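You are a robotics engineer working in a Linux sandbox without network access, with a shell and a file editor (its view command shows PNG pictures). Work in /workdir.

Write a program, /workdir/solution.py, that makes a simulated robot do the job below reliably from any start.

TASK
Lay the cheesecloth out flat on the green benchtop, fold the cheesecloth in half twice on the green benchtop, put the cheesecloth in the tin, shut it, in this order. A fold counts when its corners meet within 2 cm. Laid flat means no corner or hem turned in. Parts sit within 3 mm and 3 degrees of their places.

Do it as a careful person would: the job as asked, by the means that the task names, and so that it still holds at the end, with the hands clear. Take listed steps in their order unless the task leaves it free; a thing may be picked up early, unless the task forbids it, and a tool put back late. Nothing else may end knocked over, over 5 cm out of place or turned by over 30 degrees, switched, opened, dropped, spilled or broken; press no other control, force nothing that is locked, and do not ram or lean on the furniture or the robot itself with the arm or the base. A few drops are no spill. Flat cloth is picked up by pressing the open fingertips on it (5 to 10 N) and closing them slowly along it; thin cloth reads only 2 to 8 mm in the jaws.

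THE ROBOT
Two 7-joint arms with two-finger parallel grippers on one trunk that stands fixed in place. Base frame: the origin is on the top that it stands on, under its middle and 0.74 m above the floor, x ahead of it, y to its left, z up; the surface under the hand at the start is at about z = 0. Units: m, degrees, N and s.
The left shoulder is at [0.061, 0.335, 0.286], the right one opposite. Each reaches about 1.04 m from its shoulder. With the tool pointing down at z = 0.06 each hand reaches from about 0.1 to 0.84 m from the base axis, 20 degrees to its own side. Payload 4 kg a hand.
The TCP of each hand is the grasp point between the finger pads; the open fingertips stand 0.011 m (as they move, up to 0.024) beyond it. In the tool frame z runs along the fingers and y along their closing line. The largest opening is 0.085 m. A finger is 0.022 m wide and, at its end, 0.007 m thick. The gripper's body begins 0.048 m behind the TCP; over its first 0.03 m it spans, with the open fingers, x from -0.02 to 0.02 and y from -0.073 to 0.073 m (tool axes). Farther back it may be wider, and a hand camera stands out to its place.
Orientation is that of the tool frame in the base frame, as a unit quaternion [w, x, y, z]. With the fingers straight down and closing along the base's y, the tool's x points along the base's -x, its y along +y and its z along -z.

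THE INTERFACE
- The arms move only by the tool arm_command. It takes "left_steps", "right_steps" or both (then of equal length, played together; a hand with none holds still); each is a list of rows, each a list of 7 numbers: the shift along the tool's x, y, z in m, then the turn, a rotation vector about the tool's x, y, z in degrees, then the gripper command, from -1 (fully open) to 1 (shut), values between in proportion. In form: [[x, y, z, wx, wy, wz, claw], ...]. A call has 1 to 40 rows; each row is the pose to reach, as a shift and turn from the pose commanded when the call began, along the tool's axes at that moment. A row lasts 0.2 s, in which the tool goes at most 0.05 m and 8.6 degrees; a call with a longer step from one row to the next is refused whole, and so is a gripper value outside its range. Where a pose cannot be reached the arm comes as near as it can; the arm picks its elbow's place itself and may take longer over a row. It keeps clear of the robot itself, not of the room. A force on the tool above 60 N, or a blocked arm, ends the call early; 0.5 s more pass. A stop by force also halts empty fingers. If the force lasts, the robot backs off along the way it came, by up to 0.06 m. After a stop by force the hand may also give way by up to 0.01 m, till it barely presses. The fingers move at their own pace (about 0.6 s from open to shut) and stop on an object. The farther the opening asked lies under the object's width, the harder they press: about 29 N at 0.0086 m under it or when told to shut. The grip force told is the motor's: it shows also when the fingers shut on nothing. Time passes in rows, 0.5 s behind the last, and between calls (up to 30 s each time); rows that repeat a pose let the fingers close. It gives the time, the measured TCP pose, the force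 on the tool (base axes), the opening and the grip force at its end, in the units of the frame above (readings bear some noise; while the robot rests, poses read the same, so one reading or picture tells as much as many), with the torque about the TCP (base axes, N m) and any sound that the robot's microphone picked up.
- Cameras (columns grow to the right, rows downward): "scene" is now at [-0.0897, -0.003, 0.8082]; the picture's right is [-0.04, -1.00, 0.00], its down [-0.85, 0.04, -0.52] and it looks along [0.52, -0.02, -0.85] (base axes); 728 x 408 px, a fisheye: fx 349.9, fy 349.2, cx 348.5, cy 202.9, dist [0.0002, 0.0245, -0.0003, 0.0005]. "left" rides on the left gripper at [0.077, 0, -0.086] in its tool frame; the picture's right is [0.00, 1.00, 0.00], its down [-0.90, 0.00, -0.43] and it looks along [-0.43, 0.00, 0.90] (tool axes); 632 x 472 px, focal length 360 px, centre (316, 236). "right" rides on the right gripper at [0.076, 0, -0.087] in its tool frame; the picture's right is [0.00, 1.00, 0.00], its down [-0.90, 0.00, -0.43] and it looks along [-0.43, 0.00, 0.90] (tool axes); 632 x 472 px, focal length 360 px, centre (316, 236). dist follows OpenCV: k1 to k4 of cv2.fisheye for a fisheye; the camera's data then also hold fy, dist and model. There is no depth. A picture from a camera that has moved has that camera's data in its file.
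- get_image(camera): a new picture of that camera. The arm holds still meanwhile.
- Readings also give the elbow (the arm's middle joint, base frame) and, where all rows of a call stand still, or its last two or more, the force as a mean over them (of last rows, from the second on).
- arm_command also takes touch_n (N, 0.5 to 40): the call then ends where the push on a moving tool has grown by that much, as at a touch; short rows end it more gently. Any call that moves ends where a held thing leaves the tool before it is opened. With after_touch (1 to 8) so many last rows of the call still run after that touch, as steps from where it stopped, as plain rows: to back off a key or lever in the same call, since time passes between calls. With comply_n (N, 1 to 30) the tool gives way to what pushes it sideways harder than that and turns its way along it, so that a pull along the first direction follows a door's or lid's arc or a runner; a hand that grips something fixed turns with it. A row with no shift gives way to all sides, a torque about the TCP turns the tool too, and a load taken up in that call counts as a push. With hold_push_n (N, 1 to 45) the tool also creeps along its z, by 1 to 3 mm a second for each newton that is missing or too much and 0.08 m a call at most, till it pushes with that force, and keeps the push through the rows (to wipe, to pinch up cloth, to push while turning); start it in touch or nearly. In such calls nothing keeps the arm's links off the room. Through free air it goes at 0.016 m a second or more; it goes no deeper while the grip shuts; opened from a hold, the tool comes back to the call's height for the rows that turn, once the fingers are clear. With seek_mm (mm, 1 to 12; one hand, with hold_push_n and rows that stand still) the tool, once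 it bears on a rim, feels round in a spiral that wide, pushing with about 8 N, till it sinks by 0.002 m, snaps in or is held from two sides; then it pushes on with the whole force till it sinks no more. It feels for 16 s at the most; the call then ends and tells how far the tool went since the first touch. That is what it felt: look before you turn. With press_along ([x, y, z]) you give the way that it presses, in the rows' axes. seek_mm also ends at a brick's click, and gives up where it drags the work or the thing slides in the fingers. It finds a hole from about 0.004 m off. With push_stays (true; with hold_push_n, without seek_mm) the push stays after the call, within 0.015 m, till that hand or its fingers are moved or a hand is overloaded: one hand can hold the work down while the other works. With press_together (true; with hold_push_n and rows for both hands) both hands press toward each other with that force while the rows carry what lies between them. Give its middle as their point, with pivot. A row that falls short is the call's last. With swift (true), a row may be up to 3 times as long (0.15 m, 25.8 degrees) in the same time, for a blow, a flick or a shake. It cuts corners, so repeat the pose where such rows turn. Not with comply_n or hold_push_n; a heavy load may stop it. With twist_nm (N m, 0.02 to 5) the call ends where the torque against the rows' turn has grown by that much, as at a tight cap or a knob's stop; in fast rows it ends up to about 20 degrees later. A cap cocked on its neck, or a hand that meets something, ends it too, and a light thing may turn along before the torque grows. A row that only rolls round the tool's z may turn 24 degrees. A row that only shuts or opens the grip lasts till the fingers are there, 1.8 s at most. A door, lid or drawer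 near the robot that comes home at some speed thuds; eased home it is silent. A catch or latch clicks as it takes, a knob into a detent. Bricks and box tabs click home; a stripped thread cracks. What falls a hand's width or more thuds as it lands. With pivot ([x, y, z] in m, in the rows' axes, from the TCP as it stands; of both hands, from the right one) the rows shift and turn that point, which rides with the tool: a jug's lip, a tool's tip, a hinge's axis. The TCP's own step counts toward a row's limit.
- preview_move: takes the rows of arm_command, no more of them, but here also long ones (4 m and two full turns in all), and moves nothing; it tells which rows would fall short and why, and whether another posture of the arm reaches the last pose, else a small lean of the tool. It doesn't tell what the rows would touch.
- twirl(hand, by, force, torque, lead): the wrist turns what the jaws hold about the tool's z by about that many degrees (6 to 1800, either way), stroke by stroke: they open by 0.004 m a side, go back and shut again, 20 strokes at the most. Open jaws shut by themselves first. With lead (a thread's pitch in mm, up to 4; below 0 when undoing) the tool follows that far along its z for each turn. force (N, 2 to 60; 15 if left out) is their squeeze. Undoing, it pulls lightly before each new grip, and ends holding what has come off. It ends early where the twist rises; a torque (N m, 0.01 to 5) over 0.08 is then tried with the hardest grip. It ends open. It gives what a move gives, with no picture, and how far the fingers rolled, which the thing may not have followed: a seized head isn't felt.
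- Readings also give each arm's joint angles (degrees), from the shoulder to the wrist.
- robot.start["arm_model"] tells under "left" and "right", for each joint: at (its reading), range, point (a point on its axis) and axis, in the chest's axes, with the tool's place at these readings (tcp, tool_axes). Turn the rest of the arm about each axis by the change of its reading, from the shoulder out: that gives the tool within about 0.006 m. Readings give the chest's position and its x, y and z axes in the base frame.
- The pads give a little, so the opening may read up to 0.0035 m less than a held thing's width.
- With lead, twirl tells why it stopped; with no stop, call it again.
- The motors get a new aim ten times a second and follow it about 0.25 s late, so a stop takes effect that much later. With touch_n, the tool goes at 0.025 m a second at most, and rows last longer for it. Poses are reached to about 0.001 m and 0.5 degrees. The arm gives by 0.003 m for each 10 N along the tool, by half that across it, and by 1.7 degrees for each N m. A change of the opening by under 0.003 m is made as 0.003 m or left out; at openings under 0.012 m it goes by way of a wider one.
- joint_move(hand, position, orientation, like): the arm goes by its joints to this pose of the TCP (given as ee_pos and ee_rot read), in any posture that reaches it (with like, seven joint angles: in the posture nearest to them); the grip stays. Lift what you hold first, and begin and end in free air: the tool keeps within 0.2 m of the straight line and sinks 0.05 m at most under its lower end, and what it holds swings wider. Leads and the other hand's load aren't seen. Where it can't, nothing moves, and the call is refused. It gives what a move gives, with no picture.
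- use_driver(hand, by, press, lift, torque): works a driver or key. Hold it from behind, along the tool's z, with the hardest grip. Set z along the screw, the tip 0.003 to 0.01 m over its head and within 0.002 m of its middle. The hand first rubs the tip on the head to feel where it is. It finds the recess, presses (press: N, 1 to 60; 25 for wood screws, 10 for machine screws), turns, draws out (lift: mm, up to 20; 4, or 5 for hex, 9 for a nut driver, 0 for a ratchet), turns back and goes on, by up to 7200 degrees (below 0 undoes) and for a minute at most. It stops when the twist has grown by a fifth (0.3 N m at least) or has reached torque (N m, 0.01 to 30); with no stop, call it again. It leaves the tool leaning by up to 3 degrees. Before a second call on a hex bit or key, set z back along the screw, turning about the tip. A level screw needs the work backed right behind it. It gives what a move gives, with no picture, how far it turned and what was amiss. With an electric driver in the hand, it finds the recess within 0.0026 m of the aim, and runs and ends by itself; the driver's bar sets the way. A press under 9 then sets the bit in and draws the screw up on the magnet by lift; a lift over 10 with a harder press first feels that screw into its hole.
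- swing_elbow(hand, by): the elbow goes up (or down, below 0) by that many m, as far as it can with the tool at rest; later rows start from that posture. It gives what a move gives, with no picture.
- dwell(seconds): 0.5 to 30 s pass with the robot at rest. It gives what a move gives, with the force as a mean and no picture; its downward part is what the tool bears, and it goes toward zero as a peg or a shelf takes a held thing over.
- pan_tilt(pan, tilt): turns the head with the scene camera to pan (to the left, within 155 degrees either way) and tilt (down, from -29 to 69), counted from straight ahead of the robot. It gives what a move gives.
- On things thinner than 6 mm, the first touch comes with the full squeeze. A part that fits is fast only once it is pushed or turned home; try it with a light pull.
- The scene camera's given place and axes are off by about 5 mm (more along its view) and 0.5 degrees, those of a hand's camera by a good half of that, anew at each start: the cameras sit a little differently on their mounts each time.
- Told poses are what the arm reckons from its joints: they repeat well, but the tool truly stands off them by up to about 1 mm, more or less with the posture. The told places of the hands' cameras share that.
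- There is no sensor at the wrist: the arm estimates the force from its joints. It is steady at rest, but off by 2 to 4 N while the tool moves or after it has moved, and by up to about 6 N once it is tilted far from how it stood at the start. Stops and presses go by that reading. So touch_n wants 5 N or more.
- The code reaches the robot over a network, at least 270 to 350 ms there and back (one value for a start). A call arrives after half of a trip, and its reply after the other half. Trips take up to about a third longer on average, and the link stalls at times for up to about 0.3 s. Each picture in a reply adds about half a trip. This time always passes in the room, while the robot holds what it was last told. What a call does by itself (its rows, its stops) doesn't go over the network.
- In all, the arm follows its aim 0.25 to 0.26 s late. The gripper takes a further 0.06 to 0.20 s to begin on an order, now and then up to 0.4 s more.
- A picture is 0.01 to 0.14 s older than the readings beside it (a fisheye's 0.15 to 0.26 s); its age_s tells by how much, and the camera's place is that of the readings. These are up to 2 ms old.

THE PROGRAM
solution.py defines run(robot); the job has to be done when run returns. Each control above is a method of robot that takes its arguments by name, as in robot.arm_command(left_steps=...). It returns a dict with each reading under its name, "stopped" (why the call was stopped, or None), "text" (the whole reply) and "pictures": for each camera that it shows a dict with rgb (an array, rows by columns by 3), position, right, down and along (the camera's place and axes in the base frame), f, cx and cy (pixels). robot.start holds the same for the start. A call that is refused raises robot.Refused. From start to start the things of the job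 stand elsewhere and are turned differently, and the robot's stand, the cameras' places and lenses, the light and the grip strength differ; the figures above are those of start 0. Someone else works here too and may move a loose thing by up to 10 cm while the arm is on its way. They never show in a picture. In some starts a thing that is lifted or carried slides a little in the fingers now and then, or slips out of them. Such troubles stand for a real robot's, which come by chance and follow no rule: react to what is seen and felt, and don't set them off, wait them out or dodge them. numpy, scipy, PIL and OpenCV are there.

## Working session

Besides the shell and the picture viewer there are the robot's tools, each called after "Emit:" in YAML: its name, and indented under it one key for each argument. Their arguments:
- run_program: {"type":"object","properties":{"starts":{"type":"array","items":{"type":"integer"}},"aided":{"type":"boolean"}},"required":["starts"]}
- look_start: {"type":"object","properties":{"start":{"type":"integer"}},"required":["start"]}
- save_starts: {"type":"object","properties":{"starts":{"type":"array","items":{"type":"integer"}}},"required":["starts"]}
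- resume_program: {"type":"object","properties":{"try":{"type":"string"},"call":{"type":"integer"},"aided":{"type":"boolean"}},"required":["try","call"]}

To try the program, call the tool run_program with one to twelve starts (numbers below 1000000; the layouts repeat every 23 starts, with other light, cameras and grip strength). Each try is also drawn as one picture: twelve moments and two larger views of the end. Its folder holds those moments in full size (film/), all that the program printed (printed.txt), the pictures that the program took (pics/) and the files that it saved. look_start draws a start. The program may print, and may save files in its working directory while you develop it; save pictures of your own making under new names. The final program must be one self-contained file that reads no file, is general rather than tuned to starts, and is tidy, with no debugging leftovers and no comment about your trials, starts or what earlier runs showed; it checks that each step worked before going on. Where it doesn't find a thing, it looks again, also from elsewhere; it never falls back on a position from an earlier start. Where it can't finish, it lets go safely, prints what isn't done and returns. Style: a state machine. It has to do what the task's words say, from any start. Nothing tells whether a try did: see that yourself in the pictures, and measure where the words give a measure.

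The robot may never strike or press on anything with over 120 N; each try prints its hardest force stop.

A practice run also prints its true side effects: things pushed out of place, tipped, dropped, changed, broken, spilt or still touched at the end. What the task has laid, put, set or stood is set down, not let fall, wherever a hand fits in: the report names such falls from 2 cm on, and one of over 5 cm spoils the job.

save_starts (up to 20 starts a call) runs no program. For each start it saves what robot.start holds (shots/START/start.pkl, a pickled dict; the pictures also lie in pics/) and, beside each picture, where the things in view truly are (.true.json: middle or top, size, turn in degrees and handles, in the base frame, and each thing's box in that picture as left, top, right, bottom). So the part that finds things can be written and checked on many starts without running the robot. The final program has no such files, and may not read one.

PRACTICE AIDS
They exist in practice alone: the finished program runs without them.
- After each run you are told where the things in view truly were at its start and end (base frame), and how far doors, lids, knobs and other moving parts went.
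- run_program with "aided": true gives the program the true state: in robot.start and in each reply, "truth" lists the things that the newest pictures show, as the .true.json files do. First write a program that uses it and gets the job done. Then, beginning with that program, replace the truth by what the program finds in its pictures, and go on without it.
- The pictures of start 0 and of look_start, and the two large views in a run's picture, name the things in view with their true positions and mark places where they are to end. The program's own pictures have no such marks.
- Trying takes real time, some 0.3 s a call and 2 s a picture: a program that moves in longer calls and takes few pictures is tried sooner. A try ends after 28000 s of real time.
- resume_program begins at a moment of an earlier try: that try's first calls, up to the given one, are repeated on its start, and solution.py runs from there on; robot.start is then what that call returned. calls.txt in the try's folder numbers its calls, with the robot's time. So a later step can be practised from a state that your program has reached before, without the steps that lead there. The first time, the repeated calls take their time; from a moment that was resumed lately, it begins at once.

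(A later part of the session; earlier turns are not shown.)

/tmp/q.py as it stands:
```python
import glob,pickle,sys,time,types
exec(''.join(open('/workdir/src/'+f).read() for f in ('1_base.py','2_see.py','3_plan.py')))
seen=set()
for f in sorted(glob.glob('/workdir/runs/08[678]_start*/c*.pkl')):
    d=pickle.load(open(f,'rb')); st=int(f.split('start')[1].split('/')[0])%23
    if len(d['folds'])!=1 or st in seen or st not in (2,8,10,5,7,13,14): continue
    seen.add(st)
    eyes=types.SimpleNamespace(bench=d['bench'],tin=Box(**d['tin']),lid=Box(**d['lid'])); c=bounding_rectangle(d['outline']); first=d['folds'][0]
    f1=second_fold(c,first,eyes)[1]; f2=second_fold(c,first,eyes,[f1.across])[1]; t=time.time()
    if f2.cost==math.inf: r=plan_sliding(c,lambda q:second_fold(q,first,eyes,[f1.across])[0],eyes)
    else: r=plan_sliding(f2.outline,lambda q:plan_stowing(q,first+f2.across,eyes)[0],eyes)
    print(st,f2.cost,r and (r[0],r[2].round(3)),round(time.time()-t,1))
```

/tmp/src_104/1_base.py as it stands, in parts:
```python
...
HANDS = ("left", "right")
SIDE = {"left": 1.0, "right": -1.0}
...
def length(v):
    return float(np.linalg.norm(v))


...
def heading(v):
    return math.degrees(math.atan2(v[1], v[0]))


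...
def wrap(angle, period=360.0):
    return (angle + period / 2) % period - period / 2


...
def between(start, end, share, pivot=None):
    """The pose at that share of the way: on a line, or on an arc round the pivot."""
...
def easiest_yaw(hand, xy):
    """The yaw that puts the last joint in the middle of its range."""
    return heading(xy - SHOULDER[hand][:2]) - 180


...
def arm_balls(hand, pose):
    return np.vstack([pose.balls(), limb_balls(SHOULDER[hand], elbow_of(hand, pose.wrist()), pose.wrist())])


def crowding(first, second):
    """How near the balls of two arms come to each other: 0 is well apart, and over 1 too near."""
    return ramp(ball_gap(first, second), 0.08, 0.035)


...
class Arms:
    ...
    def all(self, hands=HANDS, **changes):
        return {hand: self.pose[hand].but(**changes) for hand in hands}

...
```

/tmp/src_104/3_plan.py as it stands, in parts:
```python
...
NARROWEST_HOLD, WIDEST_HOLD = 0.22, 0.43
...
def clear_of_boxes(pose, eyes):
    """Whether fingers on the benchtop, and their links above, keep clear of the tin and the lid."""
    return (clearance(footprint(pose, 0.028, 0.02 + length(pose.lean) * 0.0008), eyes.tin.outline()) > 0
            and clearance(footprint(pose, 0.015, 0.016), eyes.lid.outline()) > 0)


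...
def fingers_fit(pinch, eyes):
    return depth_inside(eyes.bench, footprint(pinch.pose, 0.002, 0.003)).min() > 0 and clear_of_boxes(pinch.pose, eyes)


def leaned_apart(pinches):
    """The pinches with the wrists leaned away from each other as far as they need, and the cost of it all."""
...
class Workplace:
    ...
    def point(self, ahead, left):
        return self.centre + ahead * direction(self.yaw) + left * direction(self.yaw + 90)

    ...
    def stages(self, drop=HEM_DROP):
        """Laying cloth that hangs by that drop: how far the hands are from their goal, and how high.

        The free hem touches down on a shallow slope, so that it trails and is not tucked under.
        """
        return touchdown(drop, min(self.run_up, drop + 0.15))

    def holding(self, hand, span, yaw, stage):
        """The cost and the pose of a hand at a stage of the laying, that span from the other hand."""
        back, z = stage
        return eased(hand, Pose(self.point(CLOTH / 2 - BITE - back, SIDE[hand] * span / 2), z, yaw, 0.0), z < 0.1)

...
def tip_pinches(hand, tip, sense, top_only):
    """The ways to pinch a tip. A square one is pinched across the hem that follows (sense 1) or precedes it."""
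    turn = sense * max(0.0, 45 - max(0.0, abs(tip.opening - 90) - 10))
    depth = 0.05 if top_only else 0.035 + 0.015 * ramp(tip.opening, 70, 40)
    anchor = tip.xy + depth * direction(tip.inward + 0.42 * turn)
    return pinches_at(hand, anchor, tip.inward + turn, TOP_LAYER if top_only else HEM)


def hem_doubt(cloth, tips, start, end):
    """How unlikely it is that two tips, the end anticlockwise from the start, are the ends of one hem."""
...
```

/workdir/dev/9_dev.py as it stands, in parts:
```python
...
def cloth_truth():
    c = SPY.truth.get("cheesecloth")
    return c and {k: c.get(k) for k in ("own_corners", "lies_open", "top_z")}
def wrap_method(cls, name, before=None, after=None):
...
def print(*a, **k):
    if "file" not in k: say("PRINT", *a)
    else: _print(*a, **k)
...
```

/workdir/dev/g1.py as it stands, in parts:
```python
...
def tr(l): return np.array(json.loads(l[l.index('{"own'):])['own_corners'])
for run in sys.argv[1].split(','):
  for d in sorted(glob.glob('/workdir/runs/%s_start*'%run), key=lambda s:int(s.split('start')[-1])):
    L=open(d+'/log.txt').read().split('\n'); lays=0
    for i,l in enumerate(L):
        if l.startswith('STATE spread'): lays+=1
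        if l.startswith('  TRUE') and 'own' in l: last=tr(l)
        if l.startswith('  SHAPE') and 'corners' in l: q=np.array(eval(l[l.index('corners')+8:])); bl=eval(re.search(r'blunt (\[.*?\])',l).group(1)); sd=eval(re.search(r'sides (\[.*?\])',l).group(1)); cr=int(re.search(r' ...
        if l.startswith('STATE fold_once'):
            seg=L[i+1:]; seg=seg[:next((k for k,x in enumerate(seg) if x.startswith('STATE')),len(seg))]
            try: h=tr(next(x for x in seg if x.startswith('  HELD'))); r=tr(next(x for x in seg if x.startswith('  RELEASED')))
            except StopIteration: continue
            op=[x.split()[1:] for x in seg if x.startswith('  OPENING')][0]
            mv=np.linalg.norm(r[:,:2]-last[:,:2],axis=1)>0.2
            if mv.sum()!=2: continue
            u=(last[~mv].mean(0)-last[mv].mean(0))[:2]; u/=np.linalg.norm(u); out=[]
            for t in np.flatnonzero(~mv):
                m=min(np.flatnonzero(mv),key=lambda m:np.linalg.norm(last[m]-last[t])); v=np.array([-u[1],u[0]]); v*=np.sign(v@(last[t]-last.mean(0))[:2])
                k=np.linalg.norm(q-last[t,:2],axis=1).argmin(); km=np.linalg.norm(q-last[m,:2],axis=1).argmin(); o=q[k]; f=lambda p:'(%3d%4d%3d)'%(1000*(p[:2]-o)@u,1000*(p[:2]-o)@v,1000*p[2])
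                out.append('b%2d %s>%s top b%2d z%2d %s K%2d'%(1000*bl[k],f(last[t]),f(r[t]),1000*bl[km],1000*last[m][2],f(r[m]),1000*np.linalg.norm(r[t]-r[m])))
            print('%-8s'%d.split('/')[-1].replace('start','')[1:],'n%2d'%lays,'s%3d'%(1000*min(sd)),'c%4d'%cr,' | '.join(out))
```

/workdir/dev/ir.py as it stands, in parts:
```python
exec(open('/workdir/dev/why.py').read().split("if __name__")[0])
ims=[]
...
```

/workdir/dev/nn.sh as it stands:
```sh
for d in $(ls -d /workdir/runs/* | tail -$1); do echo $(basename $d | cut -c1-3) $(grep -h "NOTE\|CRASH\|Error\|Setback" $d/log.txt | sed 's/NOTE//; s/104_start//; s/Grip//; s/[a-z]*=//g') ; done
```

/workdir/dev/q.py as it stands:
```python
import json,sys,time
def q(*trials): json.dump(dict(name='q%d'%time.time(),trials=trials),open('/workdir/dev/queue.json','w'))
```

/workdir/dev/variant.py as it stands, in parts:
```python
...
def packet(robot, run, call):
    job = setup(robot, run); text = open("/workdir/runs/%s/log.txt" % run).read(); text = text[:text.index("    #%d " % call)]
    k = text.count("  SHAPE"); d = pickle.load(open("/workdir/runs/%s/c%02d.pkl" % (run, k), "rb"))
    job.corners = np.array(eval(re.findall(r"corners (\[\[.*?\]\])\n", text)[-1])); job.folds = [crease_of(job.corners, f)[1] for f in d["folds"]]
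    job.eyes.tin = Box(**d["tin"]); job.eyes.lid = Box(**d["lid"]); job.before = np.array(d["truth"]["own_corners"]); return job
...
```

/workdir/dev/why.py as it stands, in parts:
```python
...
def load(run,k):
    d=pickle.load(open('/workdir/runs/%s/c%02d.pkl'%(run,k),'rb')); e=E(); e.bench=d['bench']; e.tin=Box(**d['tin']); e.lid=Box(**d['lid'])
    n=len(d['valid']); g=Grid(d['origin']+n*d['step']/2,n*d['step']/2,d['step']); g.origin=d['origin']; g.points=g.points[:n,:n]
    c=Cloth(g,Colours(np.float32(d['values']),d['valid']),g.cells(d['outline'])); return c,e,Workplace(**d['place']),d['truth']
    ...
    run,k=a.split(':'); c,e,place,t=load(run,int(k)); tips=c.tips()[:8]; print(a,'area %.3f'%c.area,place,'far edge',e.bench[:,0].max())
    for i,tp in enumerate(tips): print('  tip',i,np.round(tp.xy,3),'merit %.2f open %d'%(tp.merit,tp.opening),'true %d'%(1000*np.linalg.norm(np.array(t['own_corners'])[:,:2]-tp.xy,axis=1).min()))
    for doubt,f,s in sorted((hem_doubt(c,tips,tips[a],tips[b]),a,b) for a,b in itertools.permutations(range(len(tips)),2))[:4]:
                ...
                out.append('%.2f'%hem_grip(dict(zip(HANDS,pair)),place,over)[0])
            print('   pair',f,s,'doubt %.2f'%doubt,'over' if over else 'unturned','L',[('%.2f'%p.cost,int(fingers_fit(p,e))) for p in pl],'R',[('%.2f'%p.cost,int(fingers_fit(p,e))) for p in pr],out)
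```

```bash
cd /workdir; python3 -c "
exec(open('dev/q.py').read()); R='104_start384',103
q((*R,(0.047,0.008,3.2,6,30),{}),(*R,(0.034,0.008,4.0,8,30),{}),(*R,(0.054,0.008,2.9,6,26),{}))"
python3 dev/why.py $(for k in 8 10 12 14 16; do echo 104_start375:$k; done) | cut -c1-170 | grep -v "tip [4-7]" | head -70
```

```text
104_start375:8 area 0.123 Workplace(centre=array([ 0.34, -0.04]), yaw=0.0, run_up=0.4) far edge 0.5313465621652883
  tip 0 [ 0.508 -0.216] merit 0.96 open 93 true 2
  tip 1 [ 0.164 -0.163] merit 0.82 open 96 true 1
  tip 2 [0.223 0.178] merit 0.48 open 114 true 1
  tip 3 [0.551 0.12 ] merit 0.35 open 134 true 13
   pair 1 0 doubt 0.22 over L [('0.00', 1), ('0.00', 1)] R [('0.00', 1), ('0.56', 1)] ['inf', 'inf', 'inf', 'inf']
   pair 1 0 doubt 0.22 unturned L [('0.23', 1), ('0.07', 1)] R [('0.30', 1), ('0.47', 1)] ['inf', 'inf', 'inf', 'inf']
   pair 0 3 doubt 0.69 over L [('0.15', 1), ('0.15', 1)] R [('0.00', 0), ('0.00', 0)] ['inf', 'inf', 'inf', 'inf']
   pair 0 3 doubt 0.69 unturned L [('0.00', 0), ('0.00', 0)] R [('0.00', 1), ('0.00', 1)] ['inf', '0.09', 'inf', 'inf']
   pair 2 1 doubt 0.69 over L [('0.22', 0), ('0.23', 0)] R [('1.06', 1), ('0.22', 1)] ['inf', '0.57', 'inf', 'inf']
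   pair 2 1 doubt 0.69 unturned L [('0.00', 1), ('0.82', 1)] R [('0.00', 0)] ['inf', 'inf']
   pair 3 2 doubt 1.17 over L [('0.00', 0), ('0.29', 0)] R [('0.00', 0), ('0.00', 0)] ['inf', 'inf', 'inf', 'inf']
   pair 3 2 doubt 1.17 unturned L [('0.39', 0), ('0.22', 0)] R [('0.00', 0), ('0.00', 0)] ['inf', 'inf', 'inf', 'inf']
104_start375:10 area 0.100 Workplace(centre=array([ 0.34, -0.04]), yaw=0.0, run_up=0.4) far edge 0.5313465621652883
  tip 0 [0.527 0.134] merit 0.84 open 82 true 2
  tip 1 [0.199 0.003] merit 0.67 open 98 true 1
  tip 2 [ 0.316 -0.302] merit 0.47 open 113 true 16
  tip 3 [ 0.516 -0.246] merit 0.32 open 115 true 116
   pair 0 1 doubt 0.49 over L [('0.28', 1), ('0.00', 1)] R [('0.00', 1), ('0.06', 1)] ['inf', 'inf', 'inf', 'inf']
   pair 0 1 doubt 0.49 unturned L [('0.00', 1), ('0.00', 1)] R [('0.00', 1), ('0.39', 1)] ['inf', 'inf', 'inf', 'inf']
   pair 1 2 doubt 0.86 over L [('0.00', 1)] R [('0.15', 0), ('0.15', 0)] ['inf', '0.17']
   pair 1 2 doubt 0.86 unturned L [('0.00', 0)] R [('0.00', 1), ('0.00', 1)] ['inf', 'inf']
   pair 3 0 doubt 1.25 over L [('0.22', 1), ('0.22', 1)] R [('0.00', 0), ('0.00', 0)] ['inf', 'inf', 'inf', 'inf']
   pair 3 0 doubt 1.25 unturned L [('0.00', 0), ('0.00', 0)] R [('0.00', 1), ('0.00', 1)] ['inf', '0.05', 'inf', 'inf']
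   pair 2 3 doubt 1.47 over L [('0.07', 0), ('0.07', 0)] R [('0.00', 1)] ['inf', 'inf']
   pair 2 3 doubt 1.47 unturned L [('0.95', 1), ('0.95', 1)] R [('0.07', 0), ('1.19', 0)] ['inf', 'inf', 'inf', 'inf']
104_start375:12 area 0.069 Workplace(centre=array([ 0.34, -0.04]), yaw=0.0, run_up=0.4) far edge 0.5313465621652883
  tip 0 [ 0.225 -0.013] merit 0.72 open 95 true 1
  tip 1 [0.496 0.15 ] merit 0.61 open 87 true 3
  tip 2 [ 0.515 -0.227] merit 0.52 open 99 true 44
  tip 3 [ 0.471 -0.238] merit -0.01 open 124 true 1
   pair 1 0 doubt 0.72 over L [('0.00', 1), ('0.00', 1)] R [('0.00', 1), ('0.43', 1)] ['inf', 'inf', 'inf', 'inf']
   pair 1 0 doubt 0.72 unturned L [('0.00', 1), ('0.00', 1)] R [('0.00', 1), ('0.69', 1)] ['inf', 'inf', 'inf', 'inf']
   pair 0 2 doubt 1.25 over L [('0.00', 1)] R [('0.00', 1), ('0.90', 1)] ['inf', '0.67']
   pair 0 2 doubt 1.25 unturned L [('0.15', 1), ('0.15', 1)] R [('0.00', 1), ('0.00', 1)] ['inf', 'inf', 'inf', 'inf']
   pair 0 3 doubt 1.47 over L [('0.00', 1)] R [('0.00', 1), ('0.91', 1)] ['inf', 'inf']
   pair 0 3 doubt 1.47 unturned L [('0.10', 1), ('0.10', 1)] R [('0.00', 1), ('0.00', 1)] ['inf', 'inf', 'inf', 'inf']
   pair 2 1 doubt 1.49 over L [('0.15', 1), ('0.15', 1)] R [('0.00', 1), ('0.00', 1)] ['inf', 'inf', 'inf', 'inf']
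   pair 2 1 doubt 1.49 unturned L [('0.00', 1), ('0.11', 1)] R [('0.00', 1), ('0.00', 1)] ['inf', '0.05', 'inf', 'inf']
104_start375:14 area 0.066 Workplace(centre=array([ 0.34, -0.04]), yaw=0.0, run_up=0.4) far edge 0.5313465621652883
  tip 0 [0.518 0.139] merit 0.41 open 102 true 12
  tip 1 [ 0.243 -0.04 ] merit 0.27 open 113 true 15
  tip 2 [ 0.523 -0.197] merit 0.04 open 118 true 100
  tip 3 [ 0.507 -0.221] merit 0.04 open 135 true 79
   pair 0 1 doubt 1.56 over L [('1.11', 1), ('0.00', 1)] R [('0.00', 1)] ['inf', 'inf']
   pair 0 1 doubt 1.56 unturned L [('0.00', 1), ('0.00', 1)] R [('0.00', 1), ('0.00', 1)] ['inf', 'inf', 'inf', 'inf']
   pair 2 0 doubt 1.70 over L [('0.07', 1), ('0.35', 1)] R [('0.24', 1), ('0.00', 1)] ['inf', 'inf', 'inf', 'inf']
   pair 2 0 doubt 1.70 unturned L [('0.00', 1), ('0.00', 1)] R [('0.00', 1), ('0.00', 1)] ['inf', '0.03', 'inf', 'inf']
   pair 1 4 doubt 1.75 over L [('0.00', 1)] R [('0.00', 1), ('0.00', 1)] ['inf', 'inf']
   pair 1 4 doubt 1.75 unturned L [('0.00', 1), ('1.16', 1)] R [('0.00', 1), ('0.00', 1)] ['inf', 'inf', 'inf', 'inf']
   pair 3 0 doubt 1.93 over L [('0.67', 1), ('0.67', 1)] R [('0.24', 1), ('0.00', 1)] ['inf', 'inf', 'inf', 'inf']
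   pair 3 0 doubt 1.93 unturned L [('0.00', 1), ('0.00', 1)] R [('0.30', 1), ('0.00', 1)] ['inf', '0.03', 'inf', 'inf']
104_start375:16 area 0.053 Workplace(centre=array([ 0.34, -0.04]), yaw=0.0, run_up=0.4) far edge 0.5313465621652883
  tip 0 [0.391 0.052] merit 0.85 open 99 true 88
  tip 1 [ 0.538 -0.21 ] merit 0.43 open 83 true 6
  tip 2 [ 0.205 -0.114] merit 0.24 open 117 true 103
  tip 3 [0.221 0.033] merit -0.09 open 141 true 1
   pair 1 0 doubt 0.85 over L [('0.07', 0)] R [('0.18', 1), ('0.00', 1)] ['inf', 'inf']
   pair 1 0 doubt 0.85 unturned L [('0.00', 1), ('0.00', 1)] R [('0.00', 0), ('0.00', 0)] ['inf', '0.24', 'inf', 'inf']
   pair 0 2 doubt 1.12 over L [('0.20', 1), ('0.00', 1)] R [('0.20', 1), ('0.07', 1)] ['inf', 'inf', 'inf', 'inf']
   pair 0 2 doubt 1.12 unturned L [('0.00', 1), ('1.13', 1)] R [('0.00', 1), ('0.00', 1)] ['inf', 'inf', 'inf', 'inf']
   pair 0 3 doubt 1.44 over L [('0.20', 1), ('0.00', 1)] R [('0.00', 1), ('0.69', 1)] ['inf', 'inf', 'inf', 'inf']
   pair 0 3 doubt 1.44 unturned L [('0.00', 1), ('0.00', 1)] R [('0.00', 1), ('0.00', 1)] ['inf', 'inf', 'inf', 'inf']
   pair 2 1 doubt 1.77 over L [('0.00', 1), ('0.00', 1)] R [('0.34', 0), ('0.00', 0)] ['inf', 'inf', 'inf', 'inf']
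   pair 2 1 doubt 1.77 unturned L [('1.09', 0), ('1.09', 0)] R [('0.15', 1), ('0.15', 1)] ['inf', 'inf', 'inf', 'inf']
```

Emit:
resume_program:
  try: "104_start384"
  call: 103
  aided: true

```text
start 384: the program ran to its end; ended at 275 s after 7 calls; force stops 0; side effects: strain cloth is still touched; picture: runs/114_start384/film.png
truly, at the start (base frame, m): cheesecloth middle [0.419, -0.075, 0.018], its own corners [[0.356, -0.158, 0.001], [0.34, -0.028, 0.001], [0.341, -0.03, 0.013], [0.549, -0.152, 0.001]], 28% lying open; green benchtop top [0.28, -0.05, 0.0], turned -90.0 degrees; cloth tin top [0.439, 0.36, 0.004], turned -14.0 degrees; tin middle [0.439, 0.36, 0.023], turned -14.0 degrees; blue tin lid middle [0.453, -0.452, 0.022], turned -162.0 degrees
truly, at the end (base frame, m): cheesecloth middle [0.362, 0.071, 0.02], its own corners [[0.261, 0.013, 0.004], [0.262, 0.014, 0.015], [0.26, 0.03, 0.017], [0.265, 0.015, 0.001]], 22% lying open; green benchtop top [0.28, -0.05, 0.0], turned -90.0 degrees; cloth tin top [0.439, 0.36, 0.004], turned -14.0 degrees; tin middle [0.439, 0.36, 0.023], turned -14.0 degrees; blue tin lid middle [0.453, -0.452, 0.022], turned -162.0 degrees
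```

Emit:
resume_program:
  try: "104_start384"
  call: 103
  aided: true

```text
start 384: the program ran to its end; ended at 275 s after 7 calls; force stops 0; side effects: strain cloth is still touched; picture: runs/115_start384/film.png
truly, at the start (base frame, m): cheesecloth middle [0.419, -0.075, 0.018], its own corners [[0.356, -0.158, 0.001], [0.34, -0.028, 0.001], [0.341, -0.03, 0.013], [0.549, -0.152, 0.001]], 28% lying open; green benchtop top [0.28, -0.05, 0.0], turned -90.0 degrees; cloth tin top [0.439, 0.36, 0.004], turned -14.0 degrees; tin middle [0.439, 0.36, 0.023], turned -14.0 degrees; blue tin lid middle [0.453, -0.452, 0.022], turned -162.0 degrees
truly, at the end (base frame, m): cheesecloth middle [0.359, 0.08, 0.017], its own corners [[0.251, 0.034, 0.004], [0.252, 0.036, 0.015], [0.247, 0.065, 0.02], [0.255, 0.035, 0.001]], 23% lying open; green benchtop top [0.28, -0.05, 0.0], turned -90.0 degrees; cloth tin top [0.439, 0.36, 0.004], turned -14.0 degrees; tin middle [0.439, 0.36, 0.023], turned -14.0 degrees; blue tin lid middle [0.453, -0.452, 0.022], turned -162.0 degrees
```

Emit:
resume_program:
  try: "104_start384"
  call: 103
  aided: true

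```text
start 384: the program ran to its end; ended at 275 s after 7 calls; force stops 0; side effects: strain cloth is still touched; picture: runs/116_start384/film.png
truly, at the start (base frame, m): cheesecloth middle [0.419, -0.075, 0.018], its own corners [[0.356, -0.158, 0.001], [0.34, -0.028, 0.001], [0.341, -0.03, 0.013], [0.549, -0.152, 0.001]], 28% lying open; green benchtop top [0.28, -0.05, 0.0], turned -90.0 degrees; cloth tin top [0.439, 0.36, 0.004], turned -14.0 degrees; tin middle [0.439, 0.36, 0.023], turned -14.0 degrees; blue tin lid middle [0.453, -0.452, 0.022], turned -162.0 degrees
truly, at the end (base frame, m): cheesecloth middle [0.365, 0.078, 0.025], its own corners [[0.267, 0.023, 0.004], [0.268, 0.024, 0.015], [0.264, 0.04, 0.017], [0.271, 0.025, 0.001]], 20% lying open; green benchtop top [0.28, -0.05, 0.0], turned -90.0 degrees; cloth tin top [0.439, 0.36, 0.004], turned -14.0 degrees; tin middle [0.439, 0.36, 0.023], turned -14.0 degrees; blue tin lid middle [0.453, -0.452, 0.022], turned -162.0 degrees
```

```bash
cd /workdir; bash dev/nn.sh 3; grep -h "hold_push" runs/11[456]_*/log.txt | cut -c1-150
```

```text
114 384 (0.047, 0.008, 3.2, 6, 30) {} shut op12.1 [0, 0, 0, -2] K20/14 drawn op11.2 [-79, -79, -80, -85] K22/17
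115 384 (0.034, 0.008, 4.0, 8, 30) {} shut op6.4 [-9, -9, -10, -15] K23/17 drawn op2.4 [-96, -97, -99, -116] K36/31
116 384 (0.054, 0.008, 2.9, 6, 26) {} shut op8.8 [0, 0, 0, 0] K20/12 drawn op7.3 [-90, -90, -91, -96] K23/17
    #3 t=268.8 rows=5 {'hold_push_n': 30}  ('l', [0.364, 0.071, 0.02], [-4.0, 7.0, 30.0], 0.0607, [36, 39, -3])
    #4 t=271.3 rows=9 {'hold_push_n': 30}  ('l', [0.362, 0.05, 0.025], [3.0, 12.0, 29.0], 0.0121, [30, 39, -10])
    #3 t=269.2 rows=5 {'hold_push_n': 30}  ('l', [0.366, 0.078, 0.023], [-2.0, 7.0, 29.0], 0.046, [34, 38, -4])
    #4 t=271.8 rows=9 {'hold_push_n': 30}  ('l', [0.365, 0.063, 0.025], [2.0, 9.0, 26.0], 0.0064, [22, 39, -14])
    #3 t=269.0 rows=5 {'hold_push_n': 26}  ('l', [0.363, 0.069, 0.018], [-4.0, 8.0, 26.0], 0.0671, [37, 39, -2])
    #4 t=271.5 rows=9 {'hold_push_n': 26}  ('l', [0.36, 0.041, 0.026], [1.0, 5.0, 22.0], 0.0088, [30, 39, -10])
```

```bash
cd /workdir; cat > dev/why2.py <<'EOF'
import sys,re,json; sys.argv=sys.argv[:1]+['--']+sys.argv[1:]
__name__='x'; exec(open('/workdir/dev/why.py').read())
def parts(pinches, place, turned_over):
    apart = pinches["left"].anchor - pinches["right"].anchor; d={}
    d['swing'] = abs(wrap(heading(apart) - place.yaw - 90))/115; d['pinch']=max(p.cost for p in pinches.values())
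    costs, pinches = leaned_apart(pinches); d['tight']=costs[0]; d['lean']=max(costs[1:])
    inward, span = place.yaw + (0 if turned_over else 180), max(length(apart), NARROWEST_HOLD); yaws, hang = {}, {}
    for hand, pinch in pinches.items():
        wanted = pinch.pose.yaw + wrap(inward - pinch.inward); middle = easiest_yaw(hand, place.point(0.0, SIDE[hand] * span / 2))
        yaws[hand] = float(np.clip(wanted, middle - 135, middle + 135))
        (high, hang[hand]), (low, _) = (place.holding(hand, span, yaws[hand], place.stages()[k]) for k in (0, -1))
        d['high'+hand[0]]=high; d['low'+hand[0]]=low; d['yaw'+hand[0]]=abs(wanted - yaws[hand]) / 60
    d['cross']=max(crowding(*(arm_balls(hand, between(pinches[hand].pose, hang[hand], share)) for hand in HANDS)) for share in (0.25, 0.5, 0.75, 1))
    return d
for run in sys.argv[2:]:
    L=open('/workdir/runs/%s/log.txt'%run).read().split('\n'); k=0; ks=[]
    for l in L:
        if l.startswith('  SHAPE'): k+=1
        if l.startswith('STATE spread'): ks.append(k)
    for k in ks:
        try: c,e,place,t=load(run,k)
        except Exception: continue
        tips=c.tips()[:8]; T=np.array(t['own_corners'])[:,:2]
        doubt,f,s=min((hem_doubt(c,tips,tips[a],tips[b]),a,b) for a,b in itertools.permutations(range(len(tips)),2))
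        true=all(np.linalg.norm(T-tips[q].xy,axis=1).min()<0.03 for q in (f,s)); out=[]
        for over in (True,False):
            l,r=((f,1),(s,-1)) if over else ((s,-1),(f,1)); opts=[]
            for pair in itertools.product(tip_pinches('left',tips[l[0]],l[1],False),tip_pinches('right',tips[r[0]],r[1],False)):
                d=parts(dict(zip(HANDS,pair)),place,over)
                for h,p in zip('lr',pair):
                    if not fingers_fit(p,e): d['fit'+h+('E' if clear_of_boxes(p.pose,e) else 'B')]=1.0
                opts.append((sum(max(0,v-0.8) for v in d.values()),{a:round(b,1) for a,b in d.items() if b>=1}))
            out.append(min(opts,key=lambda o:o[0]))
        ok=any(not o[1] for o in out)
        print(run[-3:],k,'%.2f'%t['lies_open'],'doubt %.2f'%doubt,'true' if true else 'false','OK '+('over' if not out[0][1] else 'unt') if ok else str(min(out,key=lambda o:o[0])[1]).replace("'",'').replace('np.float64',''), '' if ok else ('over' if out[0][0]<out[1][0] else 'unt'))
EOF
(python3 dev/why2.py 104_start375 104_start386 > /tmp/w1 &  python3 dev/why2.py 104_start373 104_start390 104_start388 > /tmp/w2; wait); cat /tmp/w1 /tmp/w2
```

```text
375 1 0.27 doubt 0.50 true {highr: 1.2} over
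375 2 0.26 doubt 0.65 false {highl: 1.3, cross: 1.2} over
375 3 0.31 doubt 1.29 false {highr: 1.1, fitlB: 1.0} unt
375 4 0.42 doubt 0.92 true OK over 
375 5 0.46 doubt 1.73 false OK unt 
375 6 0.46 doubt 1.66 false {highr: 1.2, cross: 1.4} unt
375 7 0.51 doubt 0.66 true {highl: 1.3, fitlE: 1.0} over
375 8 0.97 doubt 0.22 true {highr: 1.1} over
375 9 0.27 doubt 1.52 false {highl: 1.2} over
375 10 0.79 doubt 0.49 true {cross: 1.0} over
375 11 0.54 doubt 0.75 true {highl: 1.3} over
375 12 0.54 doubt 0.72 true {highl: 1.3} over
375 13 0.35 doubt 1.19 false OK unt 
375 14 0.51 doubt 1.56 true {highl: 1.3} over
375 15 0.41 doubt 1.19 false {highr: 1.2} over
375 16 0.42 doubt 0.85 false {fitrE: 1.0} unt
375 17 0.75 doubt 0.63 true {highr: 1.2} over
375 18 0.31 doubt 1.05 false {highr: 1.2} over
375 19 0.32 doubt 0.93 false {highr: 1.2, cross: 1.2} over
375 20 0.54 doubt 1.23 true {highr: 1.2, fitrE: 1.0} over
375 21 0.30 doubt 0.21 true {highr: 1.2} over
375 22 0.27 doubt 0.58 false {highr: 1.2, cross: 1.5} over
386 1 0.25 doubt 0.66 true OK over 
386 2 0.73 doubt 0.35 true OK over 
386 6 0.26 doubt 0.53 false {cross: 1.7} unt
386 7 0.22 doubt 0.72 false {highl: 1.1, cross: 1.1} unt
386 8 0.22 doubt 1.47 false {highl: 1.1, cross: 1.2} over
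386 9 0.22 doubt 1.10 false OK unt 
386 10 0.25 doubt 1.74 false {highl: 1.1, cross: 1.4} unt
386 11 0.25 doubt 1.37 false {highl: 1.1, cross: 1.4} unt
386 12 0.63 doubt 0.79 false OK unt 
386 16 0.50 doubt 0.43 true {fitlB: 1.0} over
386 17 0.49 doubt 0.74 false {highl: 1.1, yawr: (1.8), cross: 1.0, fitlB: 1.0, fitrB: 1.0} over
386 18 0.49 doubt 0.51 false OK unt 
386 19 0.49 doubt 0.71 false {highl: 1.1, yawr: (1.8), cross: 1.1, fitlB: 1.0, fitrB: 1.0} over
386 20 0.49 doubt 0.60 false {highl: 1.1, yawr: (1.8), cross: 1.0, fitlB: 1.0, fitrB: 1.0} over
386 21 0.39 doubt 0.98 true OK over 
386 22 0.50 doubt 0.29 false OK over 
386 23 0.86 doubt 0.80 true OK over 
373 1 0.27 doubt 0.60 true {highl: 1.1, highr: 1.2, cross: 1.4} over
373 2 0.49 doubt 1.89 false OK unt 
373 3 0.75 doubt 0.61 true {fitlB: 1.0} over
373 4 0.74 doubt 0.67 true {fitlB: 1.0} over
373 5 0.41 doubt 0.69 false {highr: 1.2} over
373 6 0.34 doubt 0.46 false {fitlE: 1.0} unt
373 7 0.34 doubt 0.51 false {fitlE: 1.0} unt
373 8 0.33 doubt 1.11 false {highl: 1.1, highr: 1.2} over
373 9 0.37 doubt 1.18 false {highl: 1.3, fitlB: 1.0} over
373 10 0.31 doubt 1.00 false OK over 
373 11 0.45 doubt 1.75 true {highr: 1.1} over
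373 12 0.42 doubt 0.80 false {cross: 1.0, fitlB: 1.0} over
373 13 0.39 doubt 1.00 false {highl: 1.3} over
373 14 0.39 doubt 0.91 false {cross: 1.0} over
373 15 0.84 doubt 1.21 true OK over 
373 18 0.97 doubt 0.50 true OK unt 
373 21 0.97 doubt 0.51 true OK unt 
373 22 0.84 doubt 0.55 true {fitlE: 1.0} unt
373 23 0.47 doubt 0.87 false {tight: 3.1, highl: 1.1, highr: 1.2, cross: 1.5} over
390 1 0.27 doubt 0.49 false {highl: 1.1} unt
390 2 0.75 doubt 0.27 true OK over 
390 6 0.32 doubt 0.80 false {highl: 1.2, yawl: (1.6)} over
390 7 0.26 doubt 0.56 false {highl: 1.1, cross: 1.6, fitlB: 1.0, fitrB: 1.0} over
390 8 0.26 doubt 0.99 true {highl: 1.1} over
390 9 0.51 doubt 0.22 false {highl: 1.1} over
390 10 0.94 doubt 0.35 true OK unt 
390 13 0.97 doubt 0.37 true OK unt 
390 16 0.99 doubt 0.48 true {tight: 1.1} over
390 19 0.99 doubt 0.24 true OK unt 
390 21 0.52 doubt 0.70 true OK over 
390 22 0.34 doubt 0.66 false {cross: 1.4} over
390 23 0.80 doubt 0.48 false OK unt 
390 24 0.89 doubt 0.18 false {tight: 1.4, cross: 1.2} over
390 25 0.93 doubt 0.57 true {fitlB: 1.0} over
388 1 0.26 doubt 0.97 true {cross: 1.4} over
388 2 0.82 doubt 0.25 false {fitrE: 1.0} unt
388 3 0.82 doubt 0.14 false OK unt 
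388 4 0.85 doubt 0.20 false OK unt 
388 5 0.83 doubt 0.06 true OK unt 
388 6 0.85 doubt 0.59 false OK unt 
388 7 0.35 doubt 1.17 false {cross: 1.3} over
388 8 0.90 doubt 1.29 false OK unt 
388 9 0.86 doubt 0.17 false {fitlB: 1.0} unt
388 12 0.98 doubt 0.14 true OK unt 
388 16 0.98 doubt 0.32 true OK over 
388 19 0.98 doubt 0.76 true OK unt 
388 24 0.59 doubt 2.29 false {highl: 1.0, cross: 1.5} unt
388 25 0.94 doubt 0.54 true OK over 
```

```bash
cd /workdir; python3 - <<'EOF'
import glob,re,json,collections
R=collections.defaultdict(list)
for f in sorted(glob.glob('runs/*/log.txt')):
    if int(f[5:8])<84: continue
    for l in open(f):
        if l.startswith('  TRIAL'):
            d=json.loads(l[8:]); R[(d['bite'],d['margin'],d['tilt'],d['rock'],d['push'],d['pre'],d['rows'])].append(d['op'])
for k in sorted(R): print(k,sum(v>=4.5 for v in R[k]),'/',len(R[k]),R[k])
EOF
grep -h "VARY fold_again" runs/*/log.txt | grep -o "'push': [0-9]*" | sort | uniq -c; cat dev/ir.py | head -30
```

```text
(0.035, 0.009, 2.4, 5.6, 22, 'full', 9) 3 / 8 [6.8, 2.4, 2.4, 2.4, 2.7, 5.3, 2.0, 10.9]
(0.035, 0.009, 2.4, 5.6, 22, 'full', 16) 1 / 2 [3.2, 11.2]
(0.035, 0.009, 2.4, 5.6, 22, 'light', 9) 2 / 8 [7.7, 2.4, 2.2, 2.0, 3.1, 2.3, 1.9, 7.3]
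(0.035, 0.009, 2.4, 5.6, 22, 'light', 16) 3 / 8 [6.4, 2.1, 2.3, 2.7, 3.2, 2.0, 4.5, 6.3]
(0.035, 0.009, 2.4, 5.6, 22, 'none', 9) 4 / 7 [8.4, 6.8, 3.5, 3.5, 6.5, 2.6, 5.6]
(0.035, 0.009, 2.4, 5.6, 22, 'none', 16) 1 / 9 [6.1, 3.7, 3.6, 3.2, 4.4, 2.7, 3.1, 3.2, 2.6]
(0.035, 0.009, 3.6, 5.6, 22, 'full', 9) 3 / 8 [7.1, 7.2, 2.8, 7.0, 2.2, 2.5, 2.3, 1.7]
(0.035, 0.009, 3.6, 5.6, 22, 'full', 16) 7 / 16 [2.4, 5.4, 6.4, 5.9, 3.0, 3.0, 2.5, 6.1, 2.7, 2.4, 1.6, 3.2, 3.8, 6.3, 10.5, 6.3]
(0.035, 0.009, 3.6, 5.6, 22, 'light', 9) 2 / 4 [5.3, 2.1, 2.6, 6.6]
(0.035, 0.009, 3.6, 5.6, 22, 'light', 16) 4 / 7 [6.4, 6.8, 2.4, 5.9, 3.1, 3.5, 11.2]
(0.035, 0.009, 3.6, 5.6, 22, 'none', 9) 9 / 12 [8.4, 6.8, 10.8, 11.2, 10.0, 3.0, 6.5, 4.3, 3.9, 6.3, 8.0, 8.0]
(0.035, 0.009, 3.6, 5.6, 22, 'none', 16) 1 / 9 [3.0, 4.4, 4.4, 2.5, 4.4, 3.1, 3.1, 3.5, 6.4]
     13 'push': 10
     18 'push': 22
exec(open('/workdir/dev/why.py').read().split("if __name__")[0])
ims=[]
for run in sys.argv[1].split(','):
  for d in sorted(glob.glob('/workdir/runs/%s_start*'%run)):
    L=open(d+'/log.txt').read().split('\n'); n=0; prev=None; name=d.split('/')[-1]
    for l in L:
        if l.startswith('  SHAPE'): n+=1
        if l.startswith('STATE'):
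            s=l.split()[1]
            if s=='iron' and prev=='check_flat' and last!='iron':
                try: c,e,place,t=load(name,n); c2,_,_,t2=load(name,n+1)
                except Exception as x: continue
                q=c.shaped(FLAT,FLAT); 
                if q is None: continue
                q2=c2.corners(); b=c.blunting(q); b2=c2.blunting(q2); T=np.array(t['own_corners'])
                for k in np.flatnonzero(b>0.0095):
                    j=np.linalg.norm(q2-q[k],axis=1).argmin(); tr=T[np.linalg.norm(T[:,:2]-q[k],axis=1).argmin()]
                    ed=c.edges()&morph(c.mask,cv2.MORPH_ERODE,5); ne=(np.linalg.norm(c.grid.points[ed]-q[k],axis=1)<0.03+2*b[k]).sum()
                    side='near' if (q[k]-c.centre)@direction(place.yaw)<0 else 'far '
                    print('%-13s %2d %s blunt %2d -> %2d  z %2d  off %2d edges %4d'%(name,n,side,1000*b[k],1000*b2[j],1000*tr[2],1000*length(tr[:2]-q[k]),ne))
            if s in('iron','spread','fold_once'): last=s
            prev=s
```

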